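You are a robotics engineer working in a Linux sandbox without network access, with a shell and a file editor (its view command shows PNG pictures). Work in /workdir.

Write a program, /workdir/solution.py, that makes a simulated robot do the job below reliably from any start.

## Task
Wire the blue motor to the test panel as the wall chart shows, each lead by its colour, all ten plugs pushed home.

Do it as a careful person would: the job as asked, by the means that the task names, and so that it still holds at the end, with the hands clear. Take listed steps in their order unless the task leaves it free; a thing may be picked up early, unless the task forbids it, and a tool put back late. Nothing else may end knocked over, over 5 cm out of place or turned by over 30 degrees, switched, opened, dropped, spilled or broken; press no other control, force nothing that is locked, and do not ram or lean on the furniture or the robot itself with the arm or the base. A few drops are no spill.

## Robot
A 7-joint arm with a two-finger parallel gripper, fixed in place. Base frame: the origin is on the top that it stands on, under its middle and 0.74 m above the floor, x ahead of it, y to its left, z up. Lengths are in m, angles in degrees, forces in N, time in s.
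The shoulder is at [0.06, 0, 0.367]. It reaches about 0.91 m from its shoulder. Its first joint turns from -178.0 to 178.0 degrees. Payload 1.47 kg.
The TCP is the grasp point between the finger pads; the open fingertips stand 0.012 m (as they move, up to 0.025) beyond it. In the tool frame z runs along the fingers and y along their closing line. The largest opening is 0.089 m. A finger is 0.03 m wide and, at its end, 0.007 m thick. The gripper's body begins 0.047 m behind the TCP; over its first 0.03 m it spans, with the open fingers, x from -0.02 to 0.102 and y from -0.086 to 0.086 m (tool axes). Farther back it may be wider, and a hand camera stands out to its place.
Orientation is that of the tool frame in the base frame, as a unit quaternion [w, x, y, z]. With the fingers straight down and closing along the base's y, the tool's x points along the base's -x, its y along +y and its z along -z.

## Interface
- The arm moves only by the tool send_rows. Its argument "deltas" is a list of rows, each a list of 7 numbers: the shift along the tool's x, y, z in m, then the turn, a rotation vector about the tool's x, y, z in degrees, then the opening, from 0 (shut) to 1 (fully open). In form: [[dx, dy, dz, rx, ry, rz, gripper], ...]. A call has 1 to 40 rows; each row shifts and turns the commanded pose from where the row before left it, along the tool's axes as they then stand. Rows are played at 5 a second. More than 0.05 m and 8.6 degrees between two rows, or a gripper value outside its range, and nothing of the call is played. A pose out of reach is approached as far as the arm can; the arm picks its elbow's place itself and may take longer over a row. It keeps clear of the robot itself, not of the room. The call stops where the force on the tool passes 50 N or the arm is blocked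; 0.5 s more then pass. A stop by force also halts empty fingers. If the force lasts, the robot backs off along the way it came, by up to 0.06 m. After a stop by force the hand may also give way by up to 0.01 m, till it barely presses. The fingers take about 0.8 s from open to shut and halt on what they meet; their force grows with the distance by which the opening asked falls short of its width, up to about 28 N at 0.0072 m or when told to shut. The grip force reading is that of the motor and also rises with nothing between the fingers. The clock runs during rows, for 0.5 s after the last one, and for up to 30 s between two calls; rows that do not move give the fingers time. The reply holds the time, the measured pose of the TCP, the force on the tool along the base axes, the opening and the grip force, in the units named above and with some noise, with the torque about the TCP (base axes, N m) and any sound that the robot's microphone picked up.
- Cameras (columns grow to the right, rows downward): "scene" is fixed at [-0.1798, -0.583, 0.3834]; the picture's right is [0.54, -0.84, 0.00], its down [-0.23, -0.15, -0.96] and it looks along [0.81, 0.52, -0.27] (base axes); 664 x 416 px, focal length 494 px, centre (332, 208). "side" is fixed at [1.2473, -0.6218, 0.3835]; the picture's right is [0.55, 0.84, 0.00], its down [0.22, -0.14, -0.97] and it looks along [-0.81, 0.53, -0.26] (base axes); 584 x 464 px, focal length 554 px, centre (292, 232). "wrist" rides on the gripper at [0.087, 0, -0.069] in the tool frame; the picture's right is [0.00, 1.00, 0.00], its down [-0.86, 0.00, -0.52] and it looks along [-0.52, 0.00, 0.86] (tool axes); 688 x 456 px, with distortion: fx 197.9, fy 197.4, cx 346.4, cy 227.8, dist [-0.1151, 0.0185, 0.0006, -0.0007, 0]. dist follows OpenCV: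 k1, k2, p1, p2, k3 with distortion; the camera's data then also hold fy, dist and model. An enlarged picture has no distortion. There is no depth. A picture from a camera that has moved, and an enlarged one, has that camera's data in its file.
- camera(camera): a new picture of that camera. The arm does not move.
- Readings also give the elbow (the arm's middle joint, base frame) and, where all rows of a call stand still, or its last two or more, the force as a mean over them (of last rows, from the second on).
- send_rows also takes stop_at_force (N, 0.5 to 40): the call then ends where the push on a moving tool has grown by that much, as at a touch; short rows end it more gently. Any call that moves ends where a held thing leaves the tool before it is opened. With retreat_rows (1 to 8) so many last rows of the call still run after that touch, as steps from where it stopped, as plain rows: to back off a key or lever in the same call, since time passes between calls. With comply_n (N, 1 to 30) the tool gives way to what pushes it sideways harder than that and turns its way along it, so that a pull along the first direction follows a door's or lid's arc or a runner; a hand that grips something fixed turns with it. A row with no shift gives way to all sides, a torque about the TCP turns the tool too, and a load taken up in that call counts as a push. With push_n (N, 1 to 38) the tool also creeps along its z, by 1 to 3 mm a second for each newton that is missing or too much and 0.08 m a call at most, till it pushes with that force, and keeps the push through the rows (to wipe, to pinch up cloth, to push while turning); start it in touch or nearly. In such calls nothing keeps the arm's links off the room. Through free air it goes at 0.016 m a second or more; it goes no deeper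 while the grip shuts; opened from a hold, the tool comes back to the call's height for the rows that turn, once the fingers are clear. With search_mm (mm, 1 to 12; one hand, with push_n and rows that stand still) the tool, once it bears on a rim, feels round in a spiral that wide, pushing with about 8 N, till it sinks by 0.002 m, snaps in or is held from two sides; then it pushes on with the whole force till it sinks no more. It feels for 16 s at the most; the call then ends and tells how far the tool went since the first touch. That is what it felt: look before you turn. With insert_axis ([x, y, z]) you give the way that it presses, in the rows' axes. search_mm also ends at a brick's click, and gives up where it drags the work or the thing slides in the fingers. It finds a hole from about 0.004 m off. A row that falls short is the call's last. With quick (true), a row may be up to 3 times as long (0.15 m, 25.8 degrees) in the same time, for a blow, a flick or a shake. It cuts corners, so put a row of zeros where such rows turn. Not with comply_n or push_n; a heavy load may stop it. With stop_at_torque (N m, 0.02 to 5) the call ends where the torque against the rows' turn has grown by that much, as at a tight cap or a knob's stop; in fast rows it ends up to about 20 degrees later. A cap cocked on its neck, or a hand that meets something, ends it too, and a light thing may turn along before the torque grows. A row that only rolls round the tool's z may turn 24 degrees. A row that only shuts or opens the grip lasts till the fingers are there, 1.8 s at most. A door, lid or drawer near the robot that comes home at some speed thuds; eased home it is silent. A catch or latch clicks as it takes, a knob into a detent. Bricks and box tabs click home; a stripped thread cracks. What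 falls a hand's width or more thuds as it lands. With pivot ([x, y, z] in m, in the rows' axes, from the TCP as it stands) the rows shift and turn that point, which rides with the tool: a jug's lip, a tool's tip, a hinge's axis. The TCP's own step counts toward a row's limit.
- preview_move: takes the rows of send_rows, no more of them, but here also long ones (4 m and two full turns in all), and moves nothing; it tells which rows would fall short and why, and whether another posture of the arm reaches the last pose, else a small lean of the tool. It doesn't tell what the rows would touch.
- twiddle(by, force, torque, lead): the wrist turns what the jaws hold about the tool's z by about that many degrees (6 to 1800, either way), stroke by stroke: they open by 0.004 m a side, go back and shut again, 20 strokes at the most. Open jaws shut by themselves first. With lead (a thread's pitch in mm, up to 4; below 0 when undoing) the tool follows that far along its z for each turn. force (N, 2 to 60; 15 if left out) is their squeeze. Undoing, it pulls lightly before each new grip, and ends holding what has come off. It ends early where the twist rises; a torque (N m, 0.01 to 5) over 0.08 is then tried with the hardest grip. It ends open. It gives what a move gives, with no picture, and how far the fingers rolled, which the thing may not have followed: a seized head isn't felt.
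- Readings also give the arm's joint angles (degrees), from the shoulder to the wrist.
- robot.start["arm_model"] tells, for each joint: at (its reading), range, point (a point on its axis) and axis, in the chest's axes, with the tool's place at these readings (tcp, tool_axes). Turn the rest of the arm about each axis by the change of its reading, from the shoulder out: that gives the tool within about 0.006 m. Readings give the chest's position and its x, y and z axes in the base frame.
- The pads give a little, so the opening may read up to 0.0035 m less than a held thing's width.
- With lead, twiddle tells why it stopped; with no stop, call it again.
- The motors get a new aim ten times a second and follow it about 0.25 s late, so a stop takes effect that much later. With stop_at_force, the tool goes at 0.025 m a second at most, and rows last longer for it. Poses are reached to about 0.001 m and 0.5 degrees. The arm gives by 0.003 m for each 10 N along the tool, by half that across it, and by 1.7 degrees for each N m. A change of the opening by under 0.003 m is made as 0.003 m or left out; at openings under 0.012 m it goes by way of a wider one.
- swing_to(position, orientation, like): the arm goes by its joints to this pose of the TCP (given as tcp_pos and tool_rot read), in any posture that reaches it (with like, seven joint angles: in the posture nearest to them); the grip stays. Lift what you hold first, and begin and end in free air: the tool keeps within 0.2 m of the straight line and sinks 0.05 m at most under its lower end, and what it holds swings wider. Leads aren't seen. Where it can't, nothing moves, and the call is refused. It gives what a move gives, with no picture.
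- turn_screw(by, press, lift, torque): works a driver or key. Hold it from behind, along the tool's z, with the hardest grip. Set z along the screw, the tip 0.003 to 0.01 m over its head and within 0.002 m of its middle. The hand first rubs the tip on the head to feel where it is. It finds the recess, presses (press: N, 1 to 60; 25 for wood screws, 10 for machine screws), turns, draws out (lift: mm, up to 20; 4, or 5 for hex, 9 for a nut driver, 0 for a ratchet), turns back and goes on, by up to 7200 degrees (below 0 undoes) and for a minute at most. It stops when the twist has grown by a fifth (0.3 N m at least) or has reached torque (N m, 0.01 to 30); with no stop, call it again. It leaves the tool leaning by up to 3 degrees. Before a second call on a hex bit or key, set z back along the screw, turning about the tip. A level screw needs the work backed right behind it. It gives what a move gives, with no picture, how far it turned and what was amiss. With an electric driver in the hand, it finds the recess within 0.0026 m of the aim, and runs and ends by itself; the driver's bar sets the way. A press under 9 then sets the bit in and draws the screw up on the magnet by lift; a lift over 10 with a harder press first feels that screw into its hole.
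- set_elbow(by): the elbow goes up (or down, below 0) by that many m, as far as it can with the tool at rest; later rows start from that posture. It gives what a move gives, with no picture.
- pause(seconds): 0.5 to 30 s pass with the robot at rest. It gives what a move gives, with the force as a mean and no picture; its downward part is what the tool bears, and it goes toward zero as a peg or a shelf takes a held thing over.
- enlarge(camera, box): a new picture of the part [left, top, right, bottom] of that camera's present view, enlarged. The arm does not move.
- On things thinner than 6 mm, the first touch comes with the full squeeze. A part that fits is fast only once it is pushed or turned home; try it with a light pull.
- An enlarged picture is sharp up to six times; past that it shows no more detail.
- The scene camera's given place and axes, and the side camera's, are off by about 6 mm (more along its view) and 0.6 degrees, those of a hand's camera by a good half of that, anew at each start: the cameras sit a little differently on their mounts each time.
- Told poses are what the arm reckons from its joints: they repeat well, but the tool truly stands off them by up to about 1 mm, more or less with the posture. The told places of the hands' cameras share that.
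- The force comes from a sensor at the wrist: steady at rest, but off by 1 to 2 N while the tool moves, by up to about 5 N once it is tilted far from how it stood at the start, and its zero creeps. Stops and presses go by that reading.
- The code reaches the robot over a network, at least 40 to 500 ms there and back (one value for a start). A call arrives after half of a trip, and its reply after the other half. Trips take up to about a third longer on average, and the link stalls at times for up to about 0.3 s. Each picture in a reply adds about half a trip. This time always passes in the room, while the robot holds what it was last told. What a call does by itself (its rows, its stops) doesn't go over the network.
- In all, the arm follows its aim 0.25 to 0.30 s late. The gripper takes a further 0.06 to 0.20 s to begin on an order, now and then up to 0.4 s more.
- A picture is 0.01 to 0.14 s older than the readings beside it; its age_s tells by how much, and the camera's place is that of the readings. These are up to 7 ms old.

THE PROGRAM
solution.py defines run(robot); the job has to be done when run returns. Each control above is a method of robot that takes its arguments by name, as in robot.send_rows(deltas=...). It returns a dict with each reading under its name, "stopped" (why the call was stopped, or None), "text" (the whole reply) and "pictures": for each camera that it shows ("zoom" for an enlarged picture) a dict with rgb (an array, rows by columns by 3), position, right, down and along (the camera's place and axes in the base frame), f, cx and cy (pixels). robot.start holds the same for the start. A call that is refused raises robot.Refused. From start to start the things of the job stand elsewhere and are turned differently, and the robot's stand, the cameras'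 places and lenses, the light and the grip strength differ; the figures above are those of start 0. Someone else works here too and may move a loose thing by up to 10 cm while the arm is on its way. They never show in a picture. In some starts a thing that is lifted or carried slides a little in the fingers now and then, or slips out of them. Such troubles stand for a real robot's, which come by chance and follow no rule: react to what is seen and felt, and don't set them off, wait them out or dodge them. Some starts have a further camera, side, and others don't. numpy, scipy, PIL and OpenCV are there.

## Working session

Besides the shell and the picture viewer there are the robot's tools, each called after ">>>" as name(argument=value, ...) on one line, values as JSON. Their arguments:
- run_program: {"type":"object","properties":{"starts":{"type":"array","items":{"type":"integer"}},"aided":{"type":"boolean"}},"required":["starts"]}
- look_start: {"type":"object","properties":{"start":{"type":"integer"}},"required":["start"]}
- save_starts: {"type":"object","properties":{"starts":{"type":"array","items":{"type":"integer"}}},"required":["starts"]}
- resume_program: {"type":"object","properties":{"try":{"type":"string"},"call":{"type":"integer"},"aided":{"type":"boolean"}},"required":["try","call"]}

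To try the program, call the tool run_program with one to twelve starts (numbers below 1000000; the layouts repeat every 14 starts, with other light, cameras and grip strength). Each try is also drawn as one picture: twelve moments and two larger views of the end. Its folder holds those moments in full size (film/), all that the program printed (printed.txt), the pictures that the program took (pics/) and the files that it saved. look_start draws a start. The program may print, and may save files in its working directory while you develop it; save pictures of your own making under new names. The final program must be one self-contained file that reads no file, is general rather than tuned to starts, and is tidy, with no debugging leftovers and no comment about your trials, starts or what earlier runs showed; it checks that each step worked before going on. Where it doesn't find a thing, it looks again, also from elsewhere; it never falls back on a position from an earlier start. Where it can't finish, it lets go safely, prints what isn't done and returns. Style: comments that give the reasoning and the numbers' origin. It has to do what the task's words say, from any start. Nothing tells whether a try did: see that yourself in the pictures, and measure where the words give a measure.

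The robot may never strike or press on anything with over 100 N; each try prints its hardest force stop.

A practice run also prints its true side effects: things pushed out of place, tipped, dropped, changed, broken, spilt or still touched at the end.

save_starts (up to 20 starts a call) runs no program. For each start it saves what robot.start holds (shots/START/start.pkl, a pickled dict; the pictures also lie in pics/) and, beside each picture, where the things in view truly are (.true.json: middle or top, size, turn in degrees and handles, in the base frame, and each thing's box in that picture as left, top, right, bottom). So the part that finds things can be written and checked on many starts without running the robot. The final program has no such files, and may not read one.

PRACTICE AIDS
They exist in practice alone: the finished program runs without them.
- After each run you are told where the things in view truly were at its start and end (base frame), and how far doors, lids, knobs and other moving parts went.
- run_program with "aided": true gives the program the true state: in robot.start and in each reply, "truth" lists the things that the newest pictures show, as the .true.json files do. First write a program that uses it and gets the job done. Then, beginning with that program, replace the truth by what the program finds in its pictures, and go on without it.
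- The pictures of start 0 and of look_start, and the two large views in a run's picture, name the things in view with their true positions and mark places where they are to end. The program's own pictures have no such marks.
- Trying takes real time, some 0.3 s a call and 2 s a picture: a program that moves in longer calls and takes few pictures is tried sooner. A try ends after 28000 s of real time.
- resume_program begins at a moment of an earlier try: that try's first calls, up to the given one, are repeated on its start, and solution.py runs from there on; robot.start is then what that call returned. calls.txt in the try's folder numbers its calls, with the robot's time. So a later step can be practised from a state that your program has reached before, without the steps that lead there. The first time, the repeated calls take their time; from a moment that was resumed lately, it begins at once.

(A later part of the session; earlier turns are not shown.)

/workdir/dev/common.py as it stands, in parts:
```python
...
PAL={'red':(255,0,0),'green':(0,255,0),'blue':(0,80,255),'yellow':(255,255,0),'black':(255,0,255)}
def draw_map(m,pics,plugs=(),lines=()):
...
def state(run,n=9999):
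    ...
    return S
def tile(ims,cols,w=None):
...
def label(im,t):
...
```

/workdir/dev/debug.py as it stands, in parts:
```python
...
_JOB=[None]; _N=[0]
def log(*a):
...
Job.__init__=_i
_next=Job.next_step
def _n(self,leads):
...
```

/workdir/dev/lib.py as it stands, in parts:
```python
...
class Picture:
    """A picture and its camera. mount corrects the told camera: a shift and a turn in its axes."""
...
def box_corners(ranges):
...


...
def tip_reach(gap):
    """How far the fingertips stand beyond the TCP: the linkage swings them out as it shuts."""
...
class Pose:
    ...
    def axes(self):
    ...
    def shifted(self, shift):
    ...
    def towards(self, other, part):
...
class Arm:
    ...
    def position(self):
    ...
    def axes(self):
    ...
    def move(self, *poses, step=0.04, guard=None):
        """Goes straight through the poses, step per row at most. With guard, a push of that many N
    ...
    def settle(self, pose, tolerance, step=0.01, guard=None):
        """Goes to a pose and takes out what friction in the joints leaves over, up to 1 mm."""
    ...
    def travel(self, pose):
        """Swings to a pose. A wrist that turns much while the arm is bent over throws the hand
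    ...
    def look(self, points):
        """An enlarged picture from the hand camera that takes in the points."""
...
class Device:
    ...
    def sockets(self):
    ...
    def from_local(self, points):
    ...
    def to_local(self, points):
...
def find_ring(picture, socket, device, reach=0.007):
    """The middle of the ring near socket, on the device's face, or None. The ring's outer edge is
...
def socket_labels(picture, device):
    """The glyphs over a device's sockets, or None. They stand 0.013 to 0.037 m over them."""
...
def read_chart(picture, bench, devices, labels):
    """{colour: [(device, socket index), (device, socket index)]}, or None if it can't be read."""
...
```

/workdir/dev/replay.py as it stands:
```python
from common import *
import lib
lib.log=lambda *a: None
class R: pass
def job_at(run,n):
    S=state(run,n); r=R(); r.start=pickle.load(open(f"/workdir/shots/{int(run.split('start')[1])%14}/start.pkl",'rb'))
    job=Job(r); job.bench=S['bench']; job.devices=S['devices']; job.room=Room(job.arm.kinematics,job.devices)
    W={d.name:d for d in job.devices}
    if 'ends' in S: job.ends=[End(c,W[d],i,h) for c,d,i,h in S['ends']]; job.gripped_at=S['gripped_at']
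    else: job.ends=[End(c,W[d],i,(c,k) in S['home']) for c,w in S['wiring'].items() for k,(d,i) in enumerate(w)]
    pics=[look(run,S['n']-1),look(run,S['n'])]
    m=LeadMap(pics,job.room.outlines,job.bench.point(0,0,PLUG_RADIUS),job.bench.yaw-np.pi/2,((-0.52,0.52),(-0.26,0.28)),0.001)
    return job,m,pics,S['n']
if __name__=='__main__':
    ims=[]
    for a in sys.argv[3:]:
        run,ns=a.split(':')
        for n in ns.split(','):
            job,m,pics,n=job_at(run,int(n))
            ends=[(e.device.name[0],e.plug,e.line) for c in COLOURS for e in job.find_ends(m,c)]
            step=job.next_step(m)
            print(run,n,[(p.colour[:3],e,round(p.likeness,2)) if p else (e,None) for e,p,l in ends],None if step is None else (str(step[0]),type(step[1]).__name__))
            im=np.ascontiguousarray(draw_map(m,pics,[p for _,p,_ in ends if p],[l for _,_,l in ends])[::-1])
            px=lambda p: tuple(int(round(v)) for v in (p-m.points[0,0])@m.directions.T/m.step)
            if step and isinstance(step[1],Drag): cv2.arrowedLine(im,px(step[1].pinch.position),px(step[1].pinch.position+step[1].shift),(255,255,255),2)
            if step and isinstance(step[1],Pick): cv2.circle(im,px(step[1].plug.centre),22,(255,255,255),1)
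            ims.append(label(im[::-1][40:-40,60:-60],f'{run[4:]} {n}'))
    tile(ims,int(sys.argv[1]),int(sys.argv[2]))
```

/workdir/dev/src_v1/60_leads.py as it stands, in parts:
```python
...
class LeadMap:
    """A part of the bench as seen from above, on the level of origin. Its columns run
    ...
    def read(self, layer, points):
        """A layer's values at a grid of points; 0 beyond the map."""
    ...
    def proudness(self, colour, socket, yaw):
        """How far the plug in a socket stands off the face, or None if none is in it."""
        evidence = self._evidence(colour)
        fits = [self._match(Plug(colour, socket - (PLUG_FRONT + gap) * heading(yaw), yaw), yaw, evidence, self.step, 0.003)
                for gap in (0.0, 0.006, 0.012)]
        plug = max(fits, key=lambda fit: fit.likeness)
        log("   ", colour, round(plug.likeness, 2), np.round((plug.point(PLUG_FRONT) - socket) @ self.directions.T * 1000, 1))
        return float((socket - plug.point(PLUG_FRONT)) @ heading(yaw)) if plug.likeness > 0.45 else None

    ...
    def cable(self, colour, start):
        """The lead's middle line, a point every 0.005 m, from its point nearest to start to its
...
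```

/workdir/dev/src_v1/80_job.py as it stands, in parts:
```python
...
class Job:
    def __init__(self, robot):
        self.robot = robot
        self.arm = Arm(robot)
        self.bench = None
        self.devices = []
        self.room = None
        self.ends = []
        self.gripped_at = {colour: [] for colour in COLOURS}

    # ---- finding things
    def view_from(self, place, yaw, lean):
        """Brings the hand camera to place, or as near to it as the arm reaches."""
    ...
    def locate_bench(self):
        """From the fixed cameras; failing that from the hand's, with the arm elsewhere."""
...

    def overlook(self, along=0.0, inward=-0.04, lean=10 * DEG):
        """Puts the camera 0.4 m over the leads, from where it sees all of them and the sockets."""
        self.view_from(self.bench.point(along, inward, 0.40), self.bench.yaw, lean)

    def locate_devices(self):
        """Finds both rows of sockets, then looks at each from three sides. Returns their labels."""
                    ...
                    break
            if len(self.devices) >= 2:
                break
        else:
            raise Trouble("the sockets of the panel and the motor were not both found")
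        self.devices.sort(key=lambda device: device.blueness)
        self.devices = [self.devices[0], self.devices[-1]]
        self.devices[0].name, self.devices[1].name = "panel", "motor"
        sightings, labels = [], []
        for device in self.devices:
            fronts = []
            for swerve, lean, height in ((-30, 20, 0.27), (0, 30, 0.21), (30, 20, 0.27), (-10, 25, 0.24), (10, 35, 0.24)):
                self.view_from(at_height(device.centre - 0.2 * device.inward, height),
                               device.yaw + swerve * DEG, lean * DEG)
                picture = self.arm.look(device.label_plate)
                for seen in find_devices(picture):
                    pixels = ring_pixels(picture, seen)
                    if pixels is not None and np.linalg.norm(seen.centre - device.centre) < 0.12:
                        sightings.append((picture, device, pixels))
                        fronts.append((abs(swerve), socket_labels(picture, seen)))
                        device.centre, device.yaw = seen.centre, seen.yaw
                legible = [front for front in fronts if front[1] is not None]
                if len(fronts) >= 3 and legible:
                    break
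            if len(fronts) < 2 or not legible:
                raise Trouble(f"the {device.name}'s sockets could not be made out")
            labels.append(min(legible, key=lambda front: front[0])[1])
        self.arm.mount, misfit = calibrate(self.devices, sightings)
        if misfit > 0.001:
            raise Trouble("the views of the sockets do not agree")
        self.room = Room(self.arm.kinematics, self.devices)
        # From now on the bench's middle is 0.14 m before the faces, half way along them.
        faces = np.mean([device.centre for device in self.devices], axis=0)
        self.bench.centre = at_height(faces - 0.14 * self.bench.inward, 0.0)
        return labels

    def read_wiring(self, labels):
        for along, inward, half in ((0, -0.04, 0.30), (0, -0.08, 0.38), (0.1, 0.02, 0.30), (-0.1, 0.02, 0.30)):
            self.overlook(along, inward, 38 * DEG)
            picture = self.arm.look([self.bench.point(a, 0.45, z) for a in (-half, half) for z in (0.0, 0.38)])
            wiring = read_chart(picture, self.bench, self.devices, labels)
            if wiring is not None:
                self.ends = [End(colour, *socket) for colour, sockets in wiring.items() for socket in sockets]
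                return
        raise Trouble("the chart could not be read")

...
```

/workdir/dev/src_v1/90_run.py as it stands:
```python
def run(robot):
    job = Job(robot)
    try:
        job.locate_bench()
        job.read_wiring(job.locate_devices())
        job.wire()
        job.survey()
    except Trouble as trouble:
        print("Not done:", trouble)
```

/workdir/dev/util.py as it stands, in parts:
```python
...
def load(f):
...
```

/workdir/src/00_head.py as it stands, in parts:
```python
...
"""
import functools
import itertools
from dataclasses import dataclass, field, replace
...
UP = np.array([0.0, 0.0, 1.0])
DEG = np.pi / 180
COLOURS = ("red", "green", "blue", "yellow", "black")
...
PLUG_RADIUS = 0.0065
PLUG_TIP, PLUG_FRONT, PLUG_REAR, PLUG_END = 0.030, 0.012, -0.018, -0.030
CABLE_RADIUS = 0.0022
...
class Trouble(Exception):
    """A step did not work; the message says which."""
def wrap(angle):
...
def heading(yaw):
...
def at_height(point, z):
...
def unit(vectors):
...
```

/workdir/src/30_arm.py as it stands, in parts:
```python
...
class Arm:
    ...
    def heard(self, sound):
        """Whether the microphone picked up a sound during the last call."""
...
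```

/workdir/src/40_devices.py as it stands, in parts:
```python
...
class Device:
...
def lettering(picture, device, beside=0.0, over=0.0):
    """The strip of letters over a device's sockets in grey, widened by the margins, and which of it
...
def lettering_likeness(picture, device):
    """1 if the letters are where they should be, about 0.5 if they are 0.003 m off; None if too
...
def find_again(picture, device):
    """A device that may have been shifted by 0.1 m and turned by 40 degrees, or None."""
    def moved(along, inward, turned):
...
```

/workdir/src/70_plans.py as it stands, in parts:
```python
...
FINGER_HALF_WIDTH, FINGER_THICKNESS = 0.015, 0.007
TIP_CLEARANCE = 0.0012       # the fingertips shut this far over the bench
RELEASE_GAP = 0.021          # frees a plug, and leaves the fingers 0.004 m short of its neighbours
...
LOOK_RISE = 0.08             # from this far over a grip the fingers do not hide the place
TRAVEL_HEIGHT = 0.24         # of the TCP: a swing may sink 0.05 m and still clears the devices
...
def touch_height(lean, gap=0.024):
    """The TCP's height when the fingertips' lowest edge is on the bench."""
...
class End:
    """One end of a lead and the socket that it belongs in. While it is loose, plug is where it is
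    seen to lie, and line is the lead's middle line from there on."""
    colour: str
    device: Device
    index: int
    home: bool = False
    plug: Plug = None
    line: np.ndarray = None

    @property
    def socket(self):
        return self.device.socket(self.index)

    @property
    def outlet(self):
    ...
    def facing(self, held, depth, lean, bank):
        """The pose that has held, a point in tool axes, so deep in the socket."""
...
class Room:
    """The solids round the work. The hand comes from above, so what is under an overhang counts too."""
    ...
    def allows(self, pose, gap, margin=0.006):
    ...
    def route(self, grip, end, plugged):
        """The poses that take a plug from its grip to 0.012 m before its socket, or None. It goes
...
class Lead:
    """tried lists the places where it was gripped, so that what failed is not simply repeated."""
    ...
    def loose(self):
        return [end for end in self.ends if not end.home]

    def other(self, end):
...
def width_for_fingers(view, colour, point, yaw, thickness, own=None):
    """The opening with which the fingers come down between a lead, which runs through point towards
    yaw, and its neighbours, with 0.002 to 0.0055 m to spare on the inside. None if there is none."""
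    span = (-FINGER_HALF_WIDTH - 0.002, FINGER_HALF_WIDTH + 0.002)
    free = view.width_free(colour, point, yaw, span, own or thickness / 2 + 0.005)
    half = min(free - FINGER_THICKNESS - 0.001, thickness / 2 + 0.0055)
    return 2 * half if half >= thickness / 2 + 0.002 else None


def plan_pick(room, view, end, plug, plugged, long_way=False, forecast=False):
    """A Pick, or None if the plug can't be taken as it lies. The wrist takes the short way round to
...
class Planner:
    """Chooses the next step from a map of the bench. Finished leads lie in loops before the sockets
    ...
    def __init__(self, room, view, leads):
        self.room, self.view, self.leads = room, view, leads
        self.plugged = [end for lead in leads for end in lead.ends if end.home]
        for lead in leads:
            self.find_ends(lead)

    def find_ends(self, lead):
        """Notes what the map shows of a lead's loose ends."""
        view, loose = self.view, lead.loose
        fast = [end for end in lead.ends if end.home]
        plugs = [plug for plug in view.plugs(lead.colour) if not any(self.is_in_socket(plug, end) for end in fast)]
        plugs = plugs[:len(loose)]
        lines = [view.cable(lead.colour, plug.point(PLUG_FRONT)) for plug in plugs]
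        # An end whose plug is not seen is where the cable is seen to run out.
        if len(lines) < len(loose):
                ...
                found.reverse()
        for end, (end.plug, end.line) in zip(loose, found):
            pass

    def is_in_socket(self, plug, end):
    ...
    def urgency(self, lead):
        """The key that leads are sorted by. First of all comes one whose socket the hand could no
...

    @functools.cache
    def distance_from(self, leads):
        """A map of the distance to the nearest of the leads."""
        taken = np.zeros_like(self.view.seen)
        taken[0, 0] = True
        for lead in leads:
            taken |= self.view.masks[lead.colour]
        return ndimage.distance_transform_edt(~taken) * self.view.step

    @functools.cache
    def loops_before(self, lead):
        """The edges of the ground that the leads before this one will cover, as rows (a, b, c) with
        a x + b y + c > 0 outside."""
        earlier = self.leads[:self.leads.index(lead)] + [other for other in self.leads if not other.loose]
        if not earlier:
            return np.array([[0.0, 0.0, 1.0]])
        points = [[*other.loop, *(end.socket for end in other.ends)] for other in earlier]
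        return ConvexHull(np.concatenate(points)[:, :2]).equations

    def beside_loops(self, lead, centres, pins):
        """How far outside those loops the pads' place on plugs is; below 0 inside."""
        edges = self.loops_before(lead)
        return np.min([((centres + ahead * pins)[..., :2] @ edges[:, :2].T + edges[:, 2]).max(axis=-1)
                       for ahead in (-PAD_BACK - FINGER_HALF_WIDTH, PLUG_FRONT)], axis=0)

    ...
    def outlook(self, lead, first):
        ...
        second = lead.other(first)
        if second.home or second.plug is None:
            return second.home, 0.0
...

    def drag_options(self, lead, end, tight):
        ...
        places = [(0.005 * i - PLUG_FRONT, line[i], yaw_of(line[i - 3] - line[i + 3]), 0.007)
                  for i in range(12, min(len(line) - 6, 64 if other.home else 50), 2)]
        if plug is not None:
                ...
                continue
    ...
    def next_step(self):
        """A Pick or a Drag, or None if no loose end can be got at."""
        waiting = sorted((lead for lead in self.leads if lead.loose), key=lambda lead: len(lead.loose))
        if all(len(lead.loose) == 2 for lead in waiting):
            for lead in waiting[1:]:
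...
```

```bash
cd /workdir && python3 - <<'E'
def sub(f,a,b,n=1):
    s=open(f).read(); assert s.count(a)==n,(f,a,s.count(a)); open(f,'w').write(s.replace(a,b))
f='src/70_plans.py'
sub(f,'''    """One end of a lead and the socket that it belongs in. While it is loose, plug is where it is
    seen to lie, and line is the lead's middle line from there on."""''','''    """One end of a lead and the socket that it belongs in. It is inserted once its pin is in the
    hole, and home once it has snapped in. While it is loose, plug is where it is seen to lie, and
    line is the lead's middle line from there on."""''')
sub(f,'''    index: int
    home: bool = False''','''    index: int
    inserted: bool = False
    home: bool = False''')
s=open(f).read()
s=s.replace('if not end.home]','if not end.inserted]').replace('if end.home]','if end.inserted]').replace('other.home','other.inserted').replace('second.home','second.inserted')
open(f,'w').write(s)
sub(f,'''        for end, (end.plug, end.line) in zip(loose, found):
            pass
''','''        for end, (plug, line) in zip(loose, found):
            end.plug, end.line = plug, line
''')
sub(f,'''        for lead in leads:
            self.find_ends(lead)
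''','''        self.distances = {}
        for lead in leads:
            self.find_ends(lead)
        self.loops = {lead: lead.loop for lead in leads}
''')
sub(f,'''    @functools.cache
    def distance_from(self, leads):
        """A map of the distance to the nearest of the leads."""
        taken = np.zeros_like(self.view.seen)
        taken[0, 0] = True
        for lead in leads:
            taken |= self.view.masks[lead.colour]
        return ndimage.distance_transform_edt(~taken) * self.view.step

    @functools.cache
    def loops_before(self, lead):
        """The edges of the ground that the leads before this one will cover, as rows (a, b, c) with
        a x + b y + c > 0 outside."""
        earlier = self.leads[:self.leads.index(lead)] + [other for other in self.leads if not other.loose]
        if not earlier:
            return np.array([[0.0, 0.0, 1.0]])
        points = [[*other.loop, *(end.socket for end in other.ends)] for other in earlier]
        return ConvexHull(np.concatenate(points)[:, :2]).equations

    def beside_loops(self, lead, centres, pins):
        """How far outside those loops the pads' place on plugs is; below 0 inside."""
        edges = self.loops_before(lead)
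''','''    def distance_from(self, leads):
        """A map of the distance to the nearest of the leads, in single precision to be read fast."""
        if leads not in self.distances:
            taken = np.zeros_like(self.view.seen)
            taken[0, 0] = True
            for lead in leads:
                taken |= self.view.masks[lead.colour]
            self.distances[leads] = (ndimage.distance_transform_edt(~taken) * self.view.step).astype(np.float32)
        return self.distances[leads]

    def beside_loops(self, lead, centres, pins):
        """How far plugs of a lead lie outside the ground that the leads before it cover; below 0 inside."""
        earlier = self.leads[:self.leads.index(lead)] + [other for other in self.leads if not other.loose]
        if not earlier:
            return np.ones(centres.shape[:-1])
        points = [[*self.loops[other], *(end.socket for end in other.ends)] for other in earlier]
        edges = ConvexHull(np.concatenate(points)[:, :2]).equations
''')
sub(f,'''with 0.002 to 0.0055 m to spare on the inside. None if there is none."""''','''with from two of the map's pixels to 0.0055 m to spare on the inside.
    None if there is none."""''')
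sub(f,'if half >= thickness / 2 + 0.002 else None','if half >= thickness / 2 + 2 * view.step else None')
sub(f,'''        waiting = sorted((lead for lead in self.leads if lead.loose), key=lambda lead: len(lead.loose))
''','''        # A lead that is begun is finished first, unless it has defied ten drags.
        waiting = sorted((lead for lead in self.leads if lead.loose), key=lambda lead: (lead.drags // 10, len(lead.loose)))
''')

f='src/80_job.py'
sub(f,'''        self.ends = []
        self.gripped_at = {colour: [] for colour in COLOURS}
''','''        self.leads = []

    @property
    def ends(self):
        return [end for lead in self.leads for end in lead.ends]

    @property
    def plugged(self):
        return [end for end in self.ends if end.inserted]
''')
sub(f,'''    def overlook(self, along=0.0, inward=-0.04, lean=10 * DEG):
        """Puts the camera 0.4 m over the leads, from where it sees all of them and the sockets."""
        self.view_from(self.bench.point(along, inward, 0.40), self.bench.yaw, lean)
''','''    def overlook(self, along=0.0, inward=-0.04, lean=10 * DEG, height=0.40):
        """From 0.4 m over the leads the camera sees all of them, and the sockets."""
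        self.view_from(self.bench.point(along, inward, height), self.bench.yaw, lean)
''')
sub(f,'sightings, labels = [], []','sightings, portraits, labels = [], [], []')
sub(f,'fronts.append((abs(swerve), socket_labels(picture, seen)))','fronts.append((abs(swerve), socket_labels(picture, seen), picture))')
sub(f,'''            labels.append(min(legible, key=lambda front: front[0])[1])
''','''            _, glyphs, picture = min(legible, key=lambda front: front[0])
            labels.append(glyphs)
            portraits.append(picture)
''')
sub(f,'''        self.room = Room(self.arm.kinematics, self.devices)
''','''        for device, picture in zip(self.devices, portraits):
            device.lettering = lettering(Picture(picture.data, self.arm.mount), device)[0]
        self.room = Room(self.arm.kinematics, self.devices)
''')
s=open(f).read()
a=s.index('    def read_wiring(')
s=s[:a]+'''    def relocate(self, device):
        """Finds a device again: it stands loose on the bench, and may have been moved."""
        for back, height, swerve in ((0.22, 0.28, 0), (0.28, 0.32, 25), (0.28, 0.32, -25)):
            self.view_from(at_height(device.centre - back * device.inward, height), device.yaw + swerve * DEG, 20 * DEG)
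            found = find_again(self.arm.look(device.from_local(box_corners(((-0.2, 0.2), (-0.1, 0.1), (0.06, 0.11))))), device)
            if found is not None:
                log("relocated", device.name, np.round(device.to_local(found.centre), 4), round((found.yaw - device.yaw) / DEG, 1))
                device.centre, device.yaw = found.centre, found.yaw
                return
        raise Trouble(f"the {device.name} is not where it was")

    def read_wiring(self, labels):
        """The steeper views look over a device that hides the chart's foot."""
        for along, inward, lean, height in ((0, -0.04, 38, 0.40), (0, 0.09, 25, 0.50), (0.1, 0.02, 38, 0.40),
                                            (-0.1, 0.09, 20, 0.52), (0.1, 0.12, 15, 0.52), (0, -0.10, 38, 0.40)):
            self.overlook(along, inward, lean * DEG, height)
            picture = self.arm.look([self.bench.point(a, b, z) for a in (-0.3, 0.3) for b, z in ((0.38, 0.0), (0.45, 0.38))])
            wiring = read_chart(picture, self.bench, self.devices, labels)
            if wiring is not None:
                self.leads = [Lead(colour, [End(colour, *socket) for socket in sockets]) for colour, sockets in wiring.items()]
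                return
        raise Trouble("the chart could not be read")

    def survey(self, along=0.0):
        """Maps all the leads from above, in two enlarged pictures that also show the devices' letters."""
        self.overlook(along, -0.03, -4 * DEG)
        pictures = [self.arm.look([self.bench.point(a * side, b, 0) for a in (-0.03, 0.46) for b in (-0.22, 0.25)])
                    for side in (-1, 1)]
        for device in self.devices:
            likenesses = [likeness for picture in pictures if (likeness := lettering_likeness(picture, device)) is not None]
            log("   letters", device.name, np.round(likenesses, 2))
            if max(likenesses, default=1) < 0.5:
                self.relocate(device)
        return LeadMap(pictures, self.room.outlines, self.bench.point(0, 0, PLUG_RADIUS), self.bench.yaw - np.pi / 2,
                       ((-0.52, 0.52), (-0.26, 0.28)), 0.001)

    def close_look(self, grip, point):
        """Maps the bench round point from over a grip."""
        if not self.arm.move(grip.shifted(LOOK_RISE * UP)):
            raise Trouble("the hand was stopped over the bench")
        ranges = ((-0.065, 0.05), (-0.045, 0.045))
        corners = [point + a * heading(grip.yaw) + b * heading(grip.yaw + np.pi / 2) for a, b in itertools.product(*ranges)]
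        return LeadMap([self.arm.look(corners)], self.room.outlines, point, grip.yaw, ranges, 0.0005)

    def inspect(self, device, height):
        """Looks straight down along a device's face. Returns how far the plugs that are in its
        sockets stand proud, by their End."""
        self.view_from(at_height(device.centre - 0.012 * device.inward, height), device.yaw, 0.0)
        ranges = ((-0.085, 0.01), (-0.095, 0.095))
        picture = self.arm.look([device.centre + a * device.inward + b * device.along for a, b in itertools.product(*ranges)])
        view = LeadMap([picture], self.room.outlines, device.centre, device.yaw, ranges, 0.0005)
        gaps = {end: view.proudness(end.colour, end.socket, device.yaw) for end in self.ends if end.device is device}
        log("inspect", device.name, {end.colour: gap and round(gap * 1000, 1) for end, gap in gaps.items()})
        return {end: gap for end, gap in gaps.items() if gap is not None}

    # ---- gripping

    def rise(self):
        """Goes up slowly: a cable that hangs on a finger would drag its device along. Where one
        pulls, the hand sinks and gives way to it."""
        arm = self.arm
        for _ in range(8):
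            slack = arm.force
            if arm.pose.position[2] > TRAVEL_HEIGHT - 0.005 or arm.move(arm.pose.at_height(TRAVEL_HEIGHT), guard=5):
                return
            log("caught", arm.position, arm.force - slack)
            arm.move(arm.pose.shifted(0.02 * unit(at_height(arm.force - slack, 0.0)) - 0.02 * UP), guard=5)
        raise Trouble("the hand is caught in a cable")

    def let_go(self, gap=RELEASE_GAP):
        """Opens, draws the fingers straight off what they held, and goes up."""
        arm = self.arm
        arm.grip(gap)
        if arm.pose.bank:
            arm.move(arm.pose.shifted(-0.06 * arm.axes[:, 2]), guard=8)
        self.rise()

    def take(self, grip, gap, thinnest, thickest):
        """Comes down until the fingertips touch the bench, backs off a little and shuts. Returns
        how much higher than planned the grip is."""
        arm = self.arm
        if abs(arm.asked_gap - gap) > 0.001:
            arm.grip(gap)
        level = touch_height(grip.lean, gap)
        # The arm reckons its height to 0.001 m, so this is short of the bench but not of a cable.
        if not (arm.move(grip.shifted(0.025 * UP)) and arm.move(grip.at_height(level + 0.002), guard=4)):
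            raise Trouble("the fingers came down on something")
        arm.move(grip.at_height(level - 0.002))
        touched = arm.position[2]
        if touched > level + 0.002:
            raise Trouble("the fingers stand on something")
        arm.move(grip.at_height(touched + TIP_CLEARANCE + 0.0003))
        arm.grip(0.0)
        if not thinnest < arm.gap < thickest:
            raise Trouble(f"the fingers shut at {arm.gap:.4f} m")
        return arm.position[2] - touched - TIP_CLEARANCE

    def drag(self, drag):
        """Pinches a lead, moves it and lays it down again."""
        arm, colour = self.arm, drag.lead.colour
        arm.grip(drag.gap)
        arm.travel(drag.pinch.at_height(TRAVEL_HEIGHT))
        point = at_height(drag.pinch.position, PLUG_RADIUS)
        view = self.close_look(drag.pinch, point)
        # The camera looks along the lead, so its place to the side is true whatever its height.
        offsets = (view.points[view.masks[colour]] - point) @ view.directions.T
        aside = offsets[(np.abs(offsets[:, 0]) < FINGER_HALF_WIDTH) & (np.abs(offsets[:, 1]) < 0.016), 1]
        if len(aside) * view.step ** 2 < 0.015 * 2 * CABLE_RADIUS:
            raise Trouble(f"the {colour} lead is not where it was")
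        shift = np.median(aside) * view.directions[1]
        pinch = drag.pinch.shifted(shift)
        gap = width_for_fingers(view, colour, point + shift, pinch.yaw, drag.thickness) or drag.thickness + 0.004
        if not self.room.allows(pinch, gap, 0.002):
            raise Trouble(f"there is no room to pinch the {colour} lead")
        # The pads give, so one cable reads 0.003 m and two read over 0.006 m.
        self.take(pinch, gap, 0.0008, 1.8 * drag.thickness - 0.0064)
        # It is lifted over the plugs that lie about, or over the cables that come from the sockets.
        lift = (0.075 if drag.high else 0.016) * UP
        lifted = arm.pose.shifted(lift)
        if not arm.move(lifted, drag.goal.shifted(lift), guard=5):
            log("snagged", arm.position, arm.force)
            gone = np.linalg.norm((arm.pose.position - lifted.position)[:2])
            arm.move(lifted.towards(arm.pose, 1 - 0.045 / max(gone, 0.045)).at_height(arm.pose.position[2]), guard=8)
        arm.move(arm.pose.at_height(pinch.position[2] + 0.002), guard=4)
        self.let_go(drag.thickness + 0.009)

    def pick(self, pick):
        """Looks at the plug from close by, and takes it. Returns the plan as it then stands, and how
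        much lower than planned the plug is in the fingers."""
        arm, end = self.arm, pick.end
        arm.grip(pick.gap)
        arm.travel(pick.grip.at_height(TRAVEL_HEIGHT))
        for _ in range(3):
            view = self.close_look(pick.grip, pick.plug.centre)
            plugs = [plug for plug in view.plugs(end.colour) if abs(wrap(plug.yaw - pick.plug.yaw)) < 1.0]
            if not plugs:
                raise Trouble(f"the {end.colour} plug is not where it was")
            before, pick = pick, plan_pick(self.room, view, end, plugs[0], self.plugged, abs(pick.grip.roll - end.roll) > np.pi)
            if pick is None or abs(pick.grip.yaw - before.grip.yaw) > 1.0:
                raise Trouble(f"the {end.colour} plug can't be taken as it lies")
            if np.linalg.norm(pick.plug.centre - before.plug.centre) < 0.012:
                break
        # Across its flats or its corners, the body reads 0.0127 to 0.0141 m.
        lower = self.take(pick.grip, pick.gap, 0.0110, 0.0148)
        log("picked roll", round(pick.grip.roll / DEG), "lean", round(pick.grip.lean / DEG), "bank", round(pick.route[-1].bank / DEG), "skew", round(wrap(pick.grip.yaw - pick.plug.yaw) / DEG), "gap", arm.gap, "lower", round(lower, 4))
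        return pick, lower

    def find_hole(self, end, ready):
        """From ready, with the pin 0.012 m before the socket, gets the pin into the hole. Returns how
        deep it is and the force on the free hand, or None."""
        arm, device = self.arm, end.device
        around = [end.socket + a * device.inward + b * device.along for a in (-0.075, 0.02) for b in (-0.02, 0.02)]
        ring = find_ring(arm.look(around), end.socket, device)
        log("ring", None if ring is None else np.round(device.to_local(ring) - device.to_local(end.socket), 4))
        if ring is not None:
            # Seen from above, a ring that looks too high may as well be too far: half is taken.
            ready = ready.shifted(((ring - end.socket) @ device.along) * device.along + 0.5 * (ring - end.socket)[2] * UP)
        # The pin finds the hole from 0.002 m off. If the plug slid in the fingers, it is too high or too low.
        for aside, up in ((0, 0), (0, 0.003), (0, -0.003), (0, 0.006), (0.0025, 0), (-0.0025, 0)):
            start = ready.shifted(0.008 * device.inward + aside * device.along + up * UP)
            arm.settle(start, 0.0005, guard=6)
            slack = arm.force
            arm.move(arm.pose.shifted(0.014 * device.inward), step=0.002, guard=9)
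            depth = float((arm.position - start.position) @ device.inward) - 0.004
            log("in", round(depth, 4), np.round((arm.force - slack) @ np.array([device.along, device.inward, UP]).T, 1))
            if depth > 0.004:
                return depth, slack
            arm.move(arm.pose.shifted(-0.007 * device.inward))
        return None

    def plug_in(self, pick):
        """Takes a plug to its socket and pushes it in; if that fails, it goes back the way it came."""
        arm, end = self.arm, pick.end
        pick, lower = self.pick(pick)
        passed, entry = [], None
        for pose in pick.route:
            if not arm.move(pose.shifted(lower * UP), guard=7) or arm.gap < 0.011:
                break
            passed.append(arm.pose)
        else:
            entry = self.find_hole(end, arm.pose)
        if entry is None:
            if arm.gap > 0.0008:
                arm.move(*reversed(passed), pick.grip.shifted(0.002 * UP), guard=10)
            raise Trouble(f"{end} did not get into its socket")
        depth, slack = entry
        end.inserted = True
        # The catch begins 0.013 m in. A hand that gets 0.006 m farther without a snap is slipping.
        end.home = arm.heard("snap") or self.push(end.device, slack, 0.019 - depth)
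        self.let_go()

    def push(self, device, slack, room):
        """Pushes towards a face, harder by 2 to 6 N a step, until the plug snaps home, the force is
        more than the 35 N that plugs take at most, or the hand has gone room. Ends slack. Returns
        whether it snapped."""
        arm, start = self.arm, self.arm.position
        trace = []
        for _ in range(30):
            free = arm.move(arm.pose.shifted(0.0025 * device.inward), step=0.00125)
            force, gone = (slack - arm.force) @ device.inward, (arm.position - start) @ device.inward
            trace.append(f"{gone * 1000:.1f}:{force:.0f}")
            snapped = arm.heard("snap")
            if snapped or not free or force > 37 or gone > room:
                break
        log("push", snapped, " ".join(trace))
        arm.move(arm.pose.shifted(((arm.position - arm.pose.position) @ device.inward) * device.inward))
        return snapped

    def press_home(self, end, proud):
        """Takes a plug that stands proud by its boot. The fingers then push on the body's shoulder,
        which carries more than friction on its sides does."""
        arm = self.arm
        pads = np.array([0.0, 0.0, tip_reach(0.01) - 0.008])
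        depth = PLUG_REAR - PLUG_FRONT - FINGER_HALF_WIDTH - 0.001
        bank = self.room.bank(end, pads, (depth - proud, depth), 0.0, [other for other in self.plugged if other is not end])
        if bank is None:
            raise Trouble(f"there is no room to press {end} home")
        grip = end.facing(pads, depth - proud, 0.0, bank)
        above = grip.shifted(-0.06 * grip.axes[:, 2])
        arm.grip(RELEASE_GAP)
        arm.travel(above.at_height(TRAVEL_HEIGHT))
        if not (arm.move(above) and arm.settle(grip, 0.0007, guard=5)):
            raise Trouble(f"something is in the way over {end}")
        arm.grip(0.0)
        log("boot", arm.gap)
        # The boot reads 0.008 to 0.009 m.
        if arm.gap > 0.006:
            self.push(end.device, arm.force, proud + 0.005)
        self.let_go()

    # ---- the whole

    def secure(self, device):
        """Checks a device's plugs by sight, and presses home those that stand proud."""
        mine = [end for end in self.ends if end.device is device]
        for presses_left in (2, 1, 0):
            gaps = self.inspect(device, 0.30)
            if any(end.inserted and end not in gaps for end in mine):
                self.relocate(device)
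                gaps = self.inspect(device, 0.33)
            # A plug that is home measures 0.001 to 0.0025 m off the face, one before its catch 0.005 m more.
            for end in mine:
                end.inserted, end.home = end in gaps, gaps.get(end, 1) < 0.004
            proud = [end for end in gaps if not end.home]
            if not proud or not presses_left:
                return
            for end in proud:
                self.press_home(end, gaps[end] - 0.0015)

    def carry_out(self, step):
        if isinstance(step, Drag):
            log(step.lead.colour, "Drag", "plug" if step.thickness > 0.01 else "cable", np.round(step.pinch.position[:2], 3), np.round((step.goal.position - step.pinch.position)[:2], 3), round((step.goal.yaw - step.pinch.yaw) / DEG), "HIGH" if step.high else "")
            step.lead.tried.append(step.pinch.position)
            step.lead.drags += 1
            self.drag(step)
            return
        log(step.end, "Pick")
        lead = next(lead for lead in self.leads if step.end in lead.ends)
        lead.tried.append(step.plug.centre)
        self.plug_in(step)
        lead.drags = 0
        if not step.end.home:
            self.secure(step.end.device)

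    def wire(self):
        """Works until all plugs are seen to be home, nothing more can be got at, or it has taken
        four times the steps that a tidy bench needs."""
        sides, in_order = [0.0, 0.12, -0.12], False
        for _ in range(60):
            try:
                if len(self.plugged) == len(self.ends):
                    for device in self.devices:
                        self.secure(device)
                    if len(self.plugged) == len(self.ends):
                        return
                planner = Planner(self.room, self.survey(sides[0]), self.leads)
                if not in_order:
                    self.leads.sort(key={lead: planner.urgency(lead) for lead in self.leads}.get)
                    in_order = True
                    log("order", [lead.colour for lead in self.leads])
                step = planner.next_step()
                if step is not None:
                    sides = [0.0, 0.12, -0.12]
                    self.carry_out(step)
                elif not (sides := sides[1:]):
                    return
            except Trouble as trouble:
                log("TROUBLE", trouble)
                self.let_go(max(self.arm.asked_gap, RELEASE_GAP))


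'''
open(f,'w').write(s)
open('src/90_run.py','w').write('''def run(robot):
    job = Job(robot)
    try:
        job.locate_bench()
        job.read_wiring(job.locate_devices())
        job.wire()
    except (Trouble, robot.Refused) as trouble:
        print(f"Stopped: {trouble}.")
        with contextlib.suppress(Trouble, robot.Refused):
            job.let_go(max(job.arm.asked_gap, RELEASE_GAP))
    missing = [str(end) for end in job.ends if not end.home]
    if not job.ends:
        print("Not done: no lead is plugged in.")
    elif missing:
        print(f"Not done: {', '.join(missing)}.")
    else:
        print("All ten plugs are home.")
''')
sub('src/00_head.py','import functools\n','import contextlib\nimport functools\n')
sub('src/60_leads.py','''        log("   ", colour, round(plug.likeness, 2), np.round((plug.point(PLUG_FRONT) - socket) @ self.directions.T * 1000, 1))
''','')
s=open('dev/debug.py').read()
a=s.index('_next=Job.next_step')
s=s[:a]+'''_pinit=Planner.__init__
def _p(self,room,view,leads):
    j=_JOB[0]
    _pickle.dump(dict(bench=(j.bench.centre,j.bench.yaw),devices=[(d.centre,d.yaw,d.name,0,d.lettering) for d in j.devices],mount=j.arm.mount,
        leads=[(l.colour,[(e.device.name,e.index,e.inserted,e.home) for e in l.ends],l.tried,l.drags) for l in leads],n=_SURVEY[0]),open(f'state{_SURVEY[0]:04d}.pkl','wb'))
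    _pinit(self,room,view,leads)
Planner.__init__=_p
_SURVEY=[0]
_survey=Job.survey
def _s(self,*a):
    _ov=self.overlook
    def ov(*a,**k):
        _ov(*a,**k); _SURVEY[0]=_N[0]+2
    self.overlook=ov
    try: return _survey(self,*a)
    finally: del self.overlook
Job.survey=_s
_run=run
def run(robot):
    _run(robot)
    _JOB[0].survey()
'''
open('dev/debug.py','w').write(s)
open('dev/replay.py','w').write('''from common import *
import lib,time
lib.log=lambda *a: None
class R: pass
def job_at(run,n):
    S=state(run,n); r=R(); r.start=pickle.load(open(f"/workdir/shots/{int(run.split('start')[1])%14}/start.pkl",'rb'))
    job=Job(r); job.bench=S['bench']; job.devices=S['devices']; job.room=Room(job.arm.kinematics,job.devices)
    W={d.name:d for d in job.devices}
    if 'leads' in S: job.leads=[Lead(c,[End(c,W[d],i,a,h) for d,i,a,h in E],t,k) for c,E,t,k in S['leads']]
    else: job.leads=[Lead(c,[End(c,W[d],i,h,h) for cc,d,i,h in S['ends'] if cc==c]) for c in COLOURS]
    pics=[look(run,S['n']-1),look(run,S['n'])]
    m=LeadMap(pics,job.room.outlines,job.bench.point(0,0,PLUG_RADIUS),job.bench.yaw-np.pi/2,((-0.52,0.52),(-0.26,0.28)),0.001)
    return job,m,pics,S['n']
if __name__=='__main__':
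    ims=[]
    for a in sys.argv[3:]:
        run,ns=a.split(':')
        for n in ns.split(','):
            job,m,pics,n=job_at(run,int(n)); t=time.time()
            P=Planner(job.room,m,job.leads)
            if not job.plugged and not any(l.tried for l in job.leads): job.leads.sort(key={l:P.urgency(l) for l in job.leads}.get)
            step=P.next_step()
            print(run,n,''.join(l.colour[2] for l in job.leads).replace('d','r').replace('e','g').replace('u','b').replace('l','y').replace('a','k'),None if step is None else str(step.end) if isinstance(step,Pick) else ('drag',step.lead.colour,step.thickness,bool(step.high)),round(time.time()-t,1))
            loose=[e for e in job.ends if not e.inserted]
            im=np.ascontiguousarray(draw_map(m,pics,[e.plug for e in loose if e.plug],[e.line for e in loose])[::-1])
            px=lambda p: tuple(int(round(v)) for v in (p-m.points[0,0])@m.directions.T/m.step)
            for l in job.leads: cv2.polylines(im,[np.array([px(p) for p in l.loop])],False,PAL[l.colour],1)
            if isinstance(step,Drag): cv2.arrowedLine(im,px(step.pinch.position),px(step.goal.position),(255,255,255),3)
            if isinstance(step,Pick): cv2.circle(im,px(step.plug.centre),22,(255,255,255),2)
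            ims.append(label(im[::-1][40:-40,60:-60],f'{run[4:]} {n}'))
    tile(ims,int(sys.argv[1]),int(sys.argv[2]))
''')
E
dev/build.sh dev/debug.py
python3 dev/replay.py 3 560 011_start0:27 011_start1:19 011_start2:19 011_start3:19 013_start4:99 013_start5:99 013_start6:99 013_start7:99 013_start8:99 013_start9:99 013_start10:99 013_start11:99
```

```text
011_start0 27 gybkr ('drag', 'yellow', 0.013, False) 1.3
011_start1 19 gbykr ('drag', 'green', 0.007, False) 1.2
011_start2 19 bygkr ('drag', 'green', 0.007, False) 1.3
011_start3 19 gybkr ('drag', 'yellow', 0.007, False) 1.6
013_start4 20 gbkyr ('drag', 'black', 0.013, False) 1.3
013_start5 21 ygbkr ('drag', 'yellow', 0.013, False) 1.5
013_start6 19 bgykr ('drag', 'blue', 0.007, False) 1.1
013_start7 20 gbyrk ('drag', 'yellow', 0.013, False) 1.3
013_start8 22 gbyrk ('drag', 'yellow', 0.013, False) 1.5
013_start9 19 gbykr ('drag', 'yellow', 0.013, False) 1.4
013_start10 23 gkbyr ('drag', 'yellow', 0.007, False) 1.2
013_start11 21 kgybr ('drag', 'yellow', 0.007, False) 1.3
```

```bash
cd /workdir && ls && wc -l src/*.py
```

```text
dev
pics
runs
shots
solution.py
src
start0
v
   80 src/00_head.py
  105 src/10_picture.py
   63 src/20_bench.py
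  254 src/30_arm.py
  191 src/40_devices.py
  112 src/50_chart.py
  212 src/60_leads.py
  447 src/70_plans.py
  394 src/80_job.py
   17 src/90_run.py
 1875 total
```

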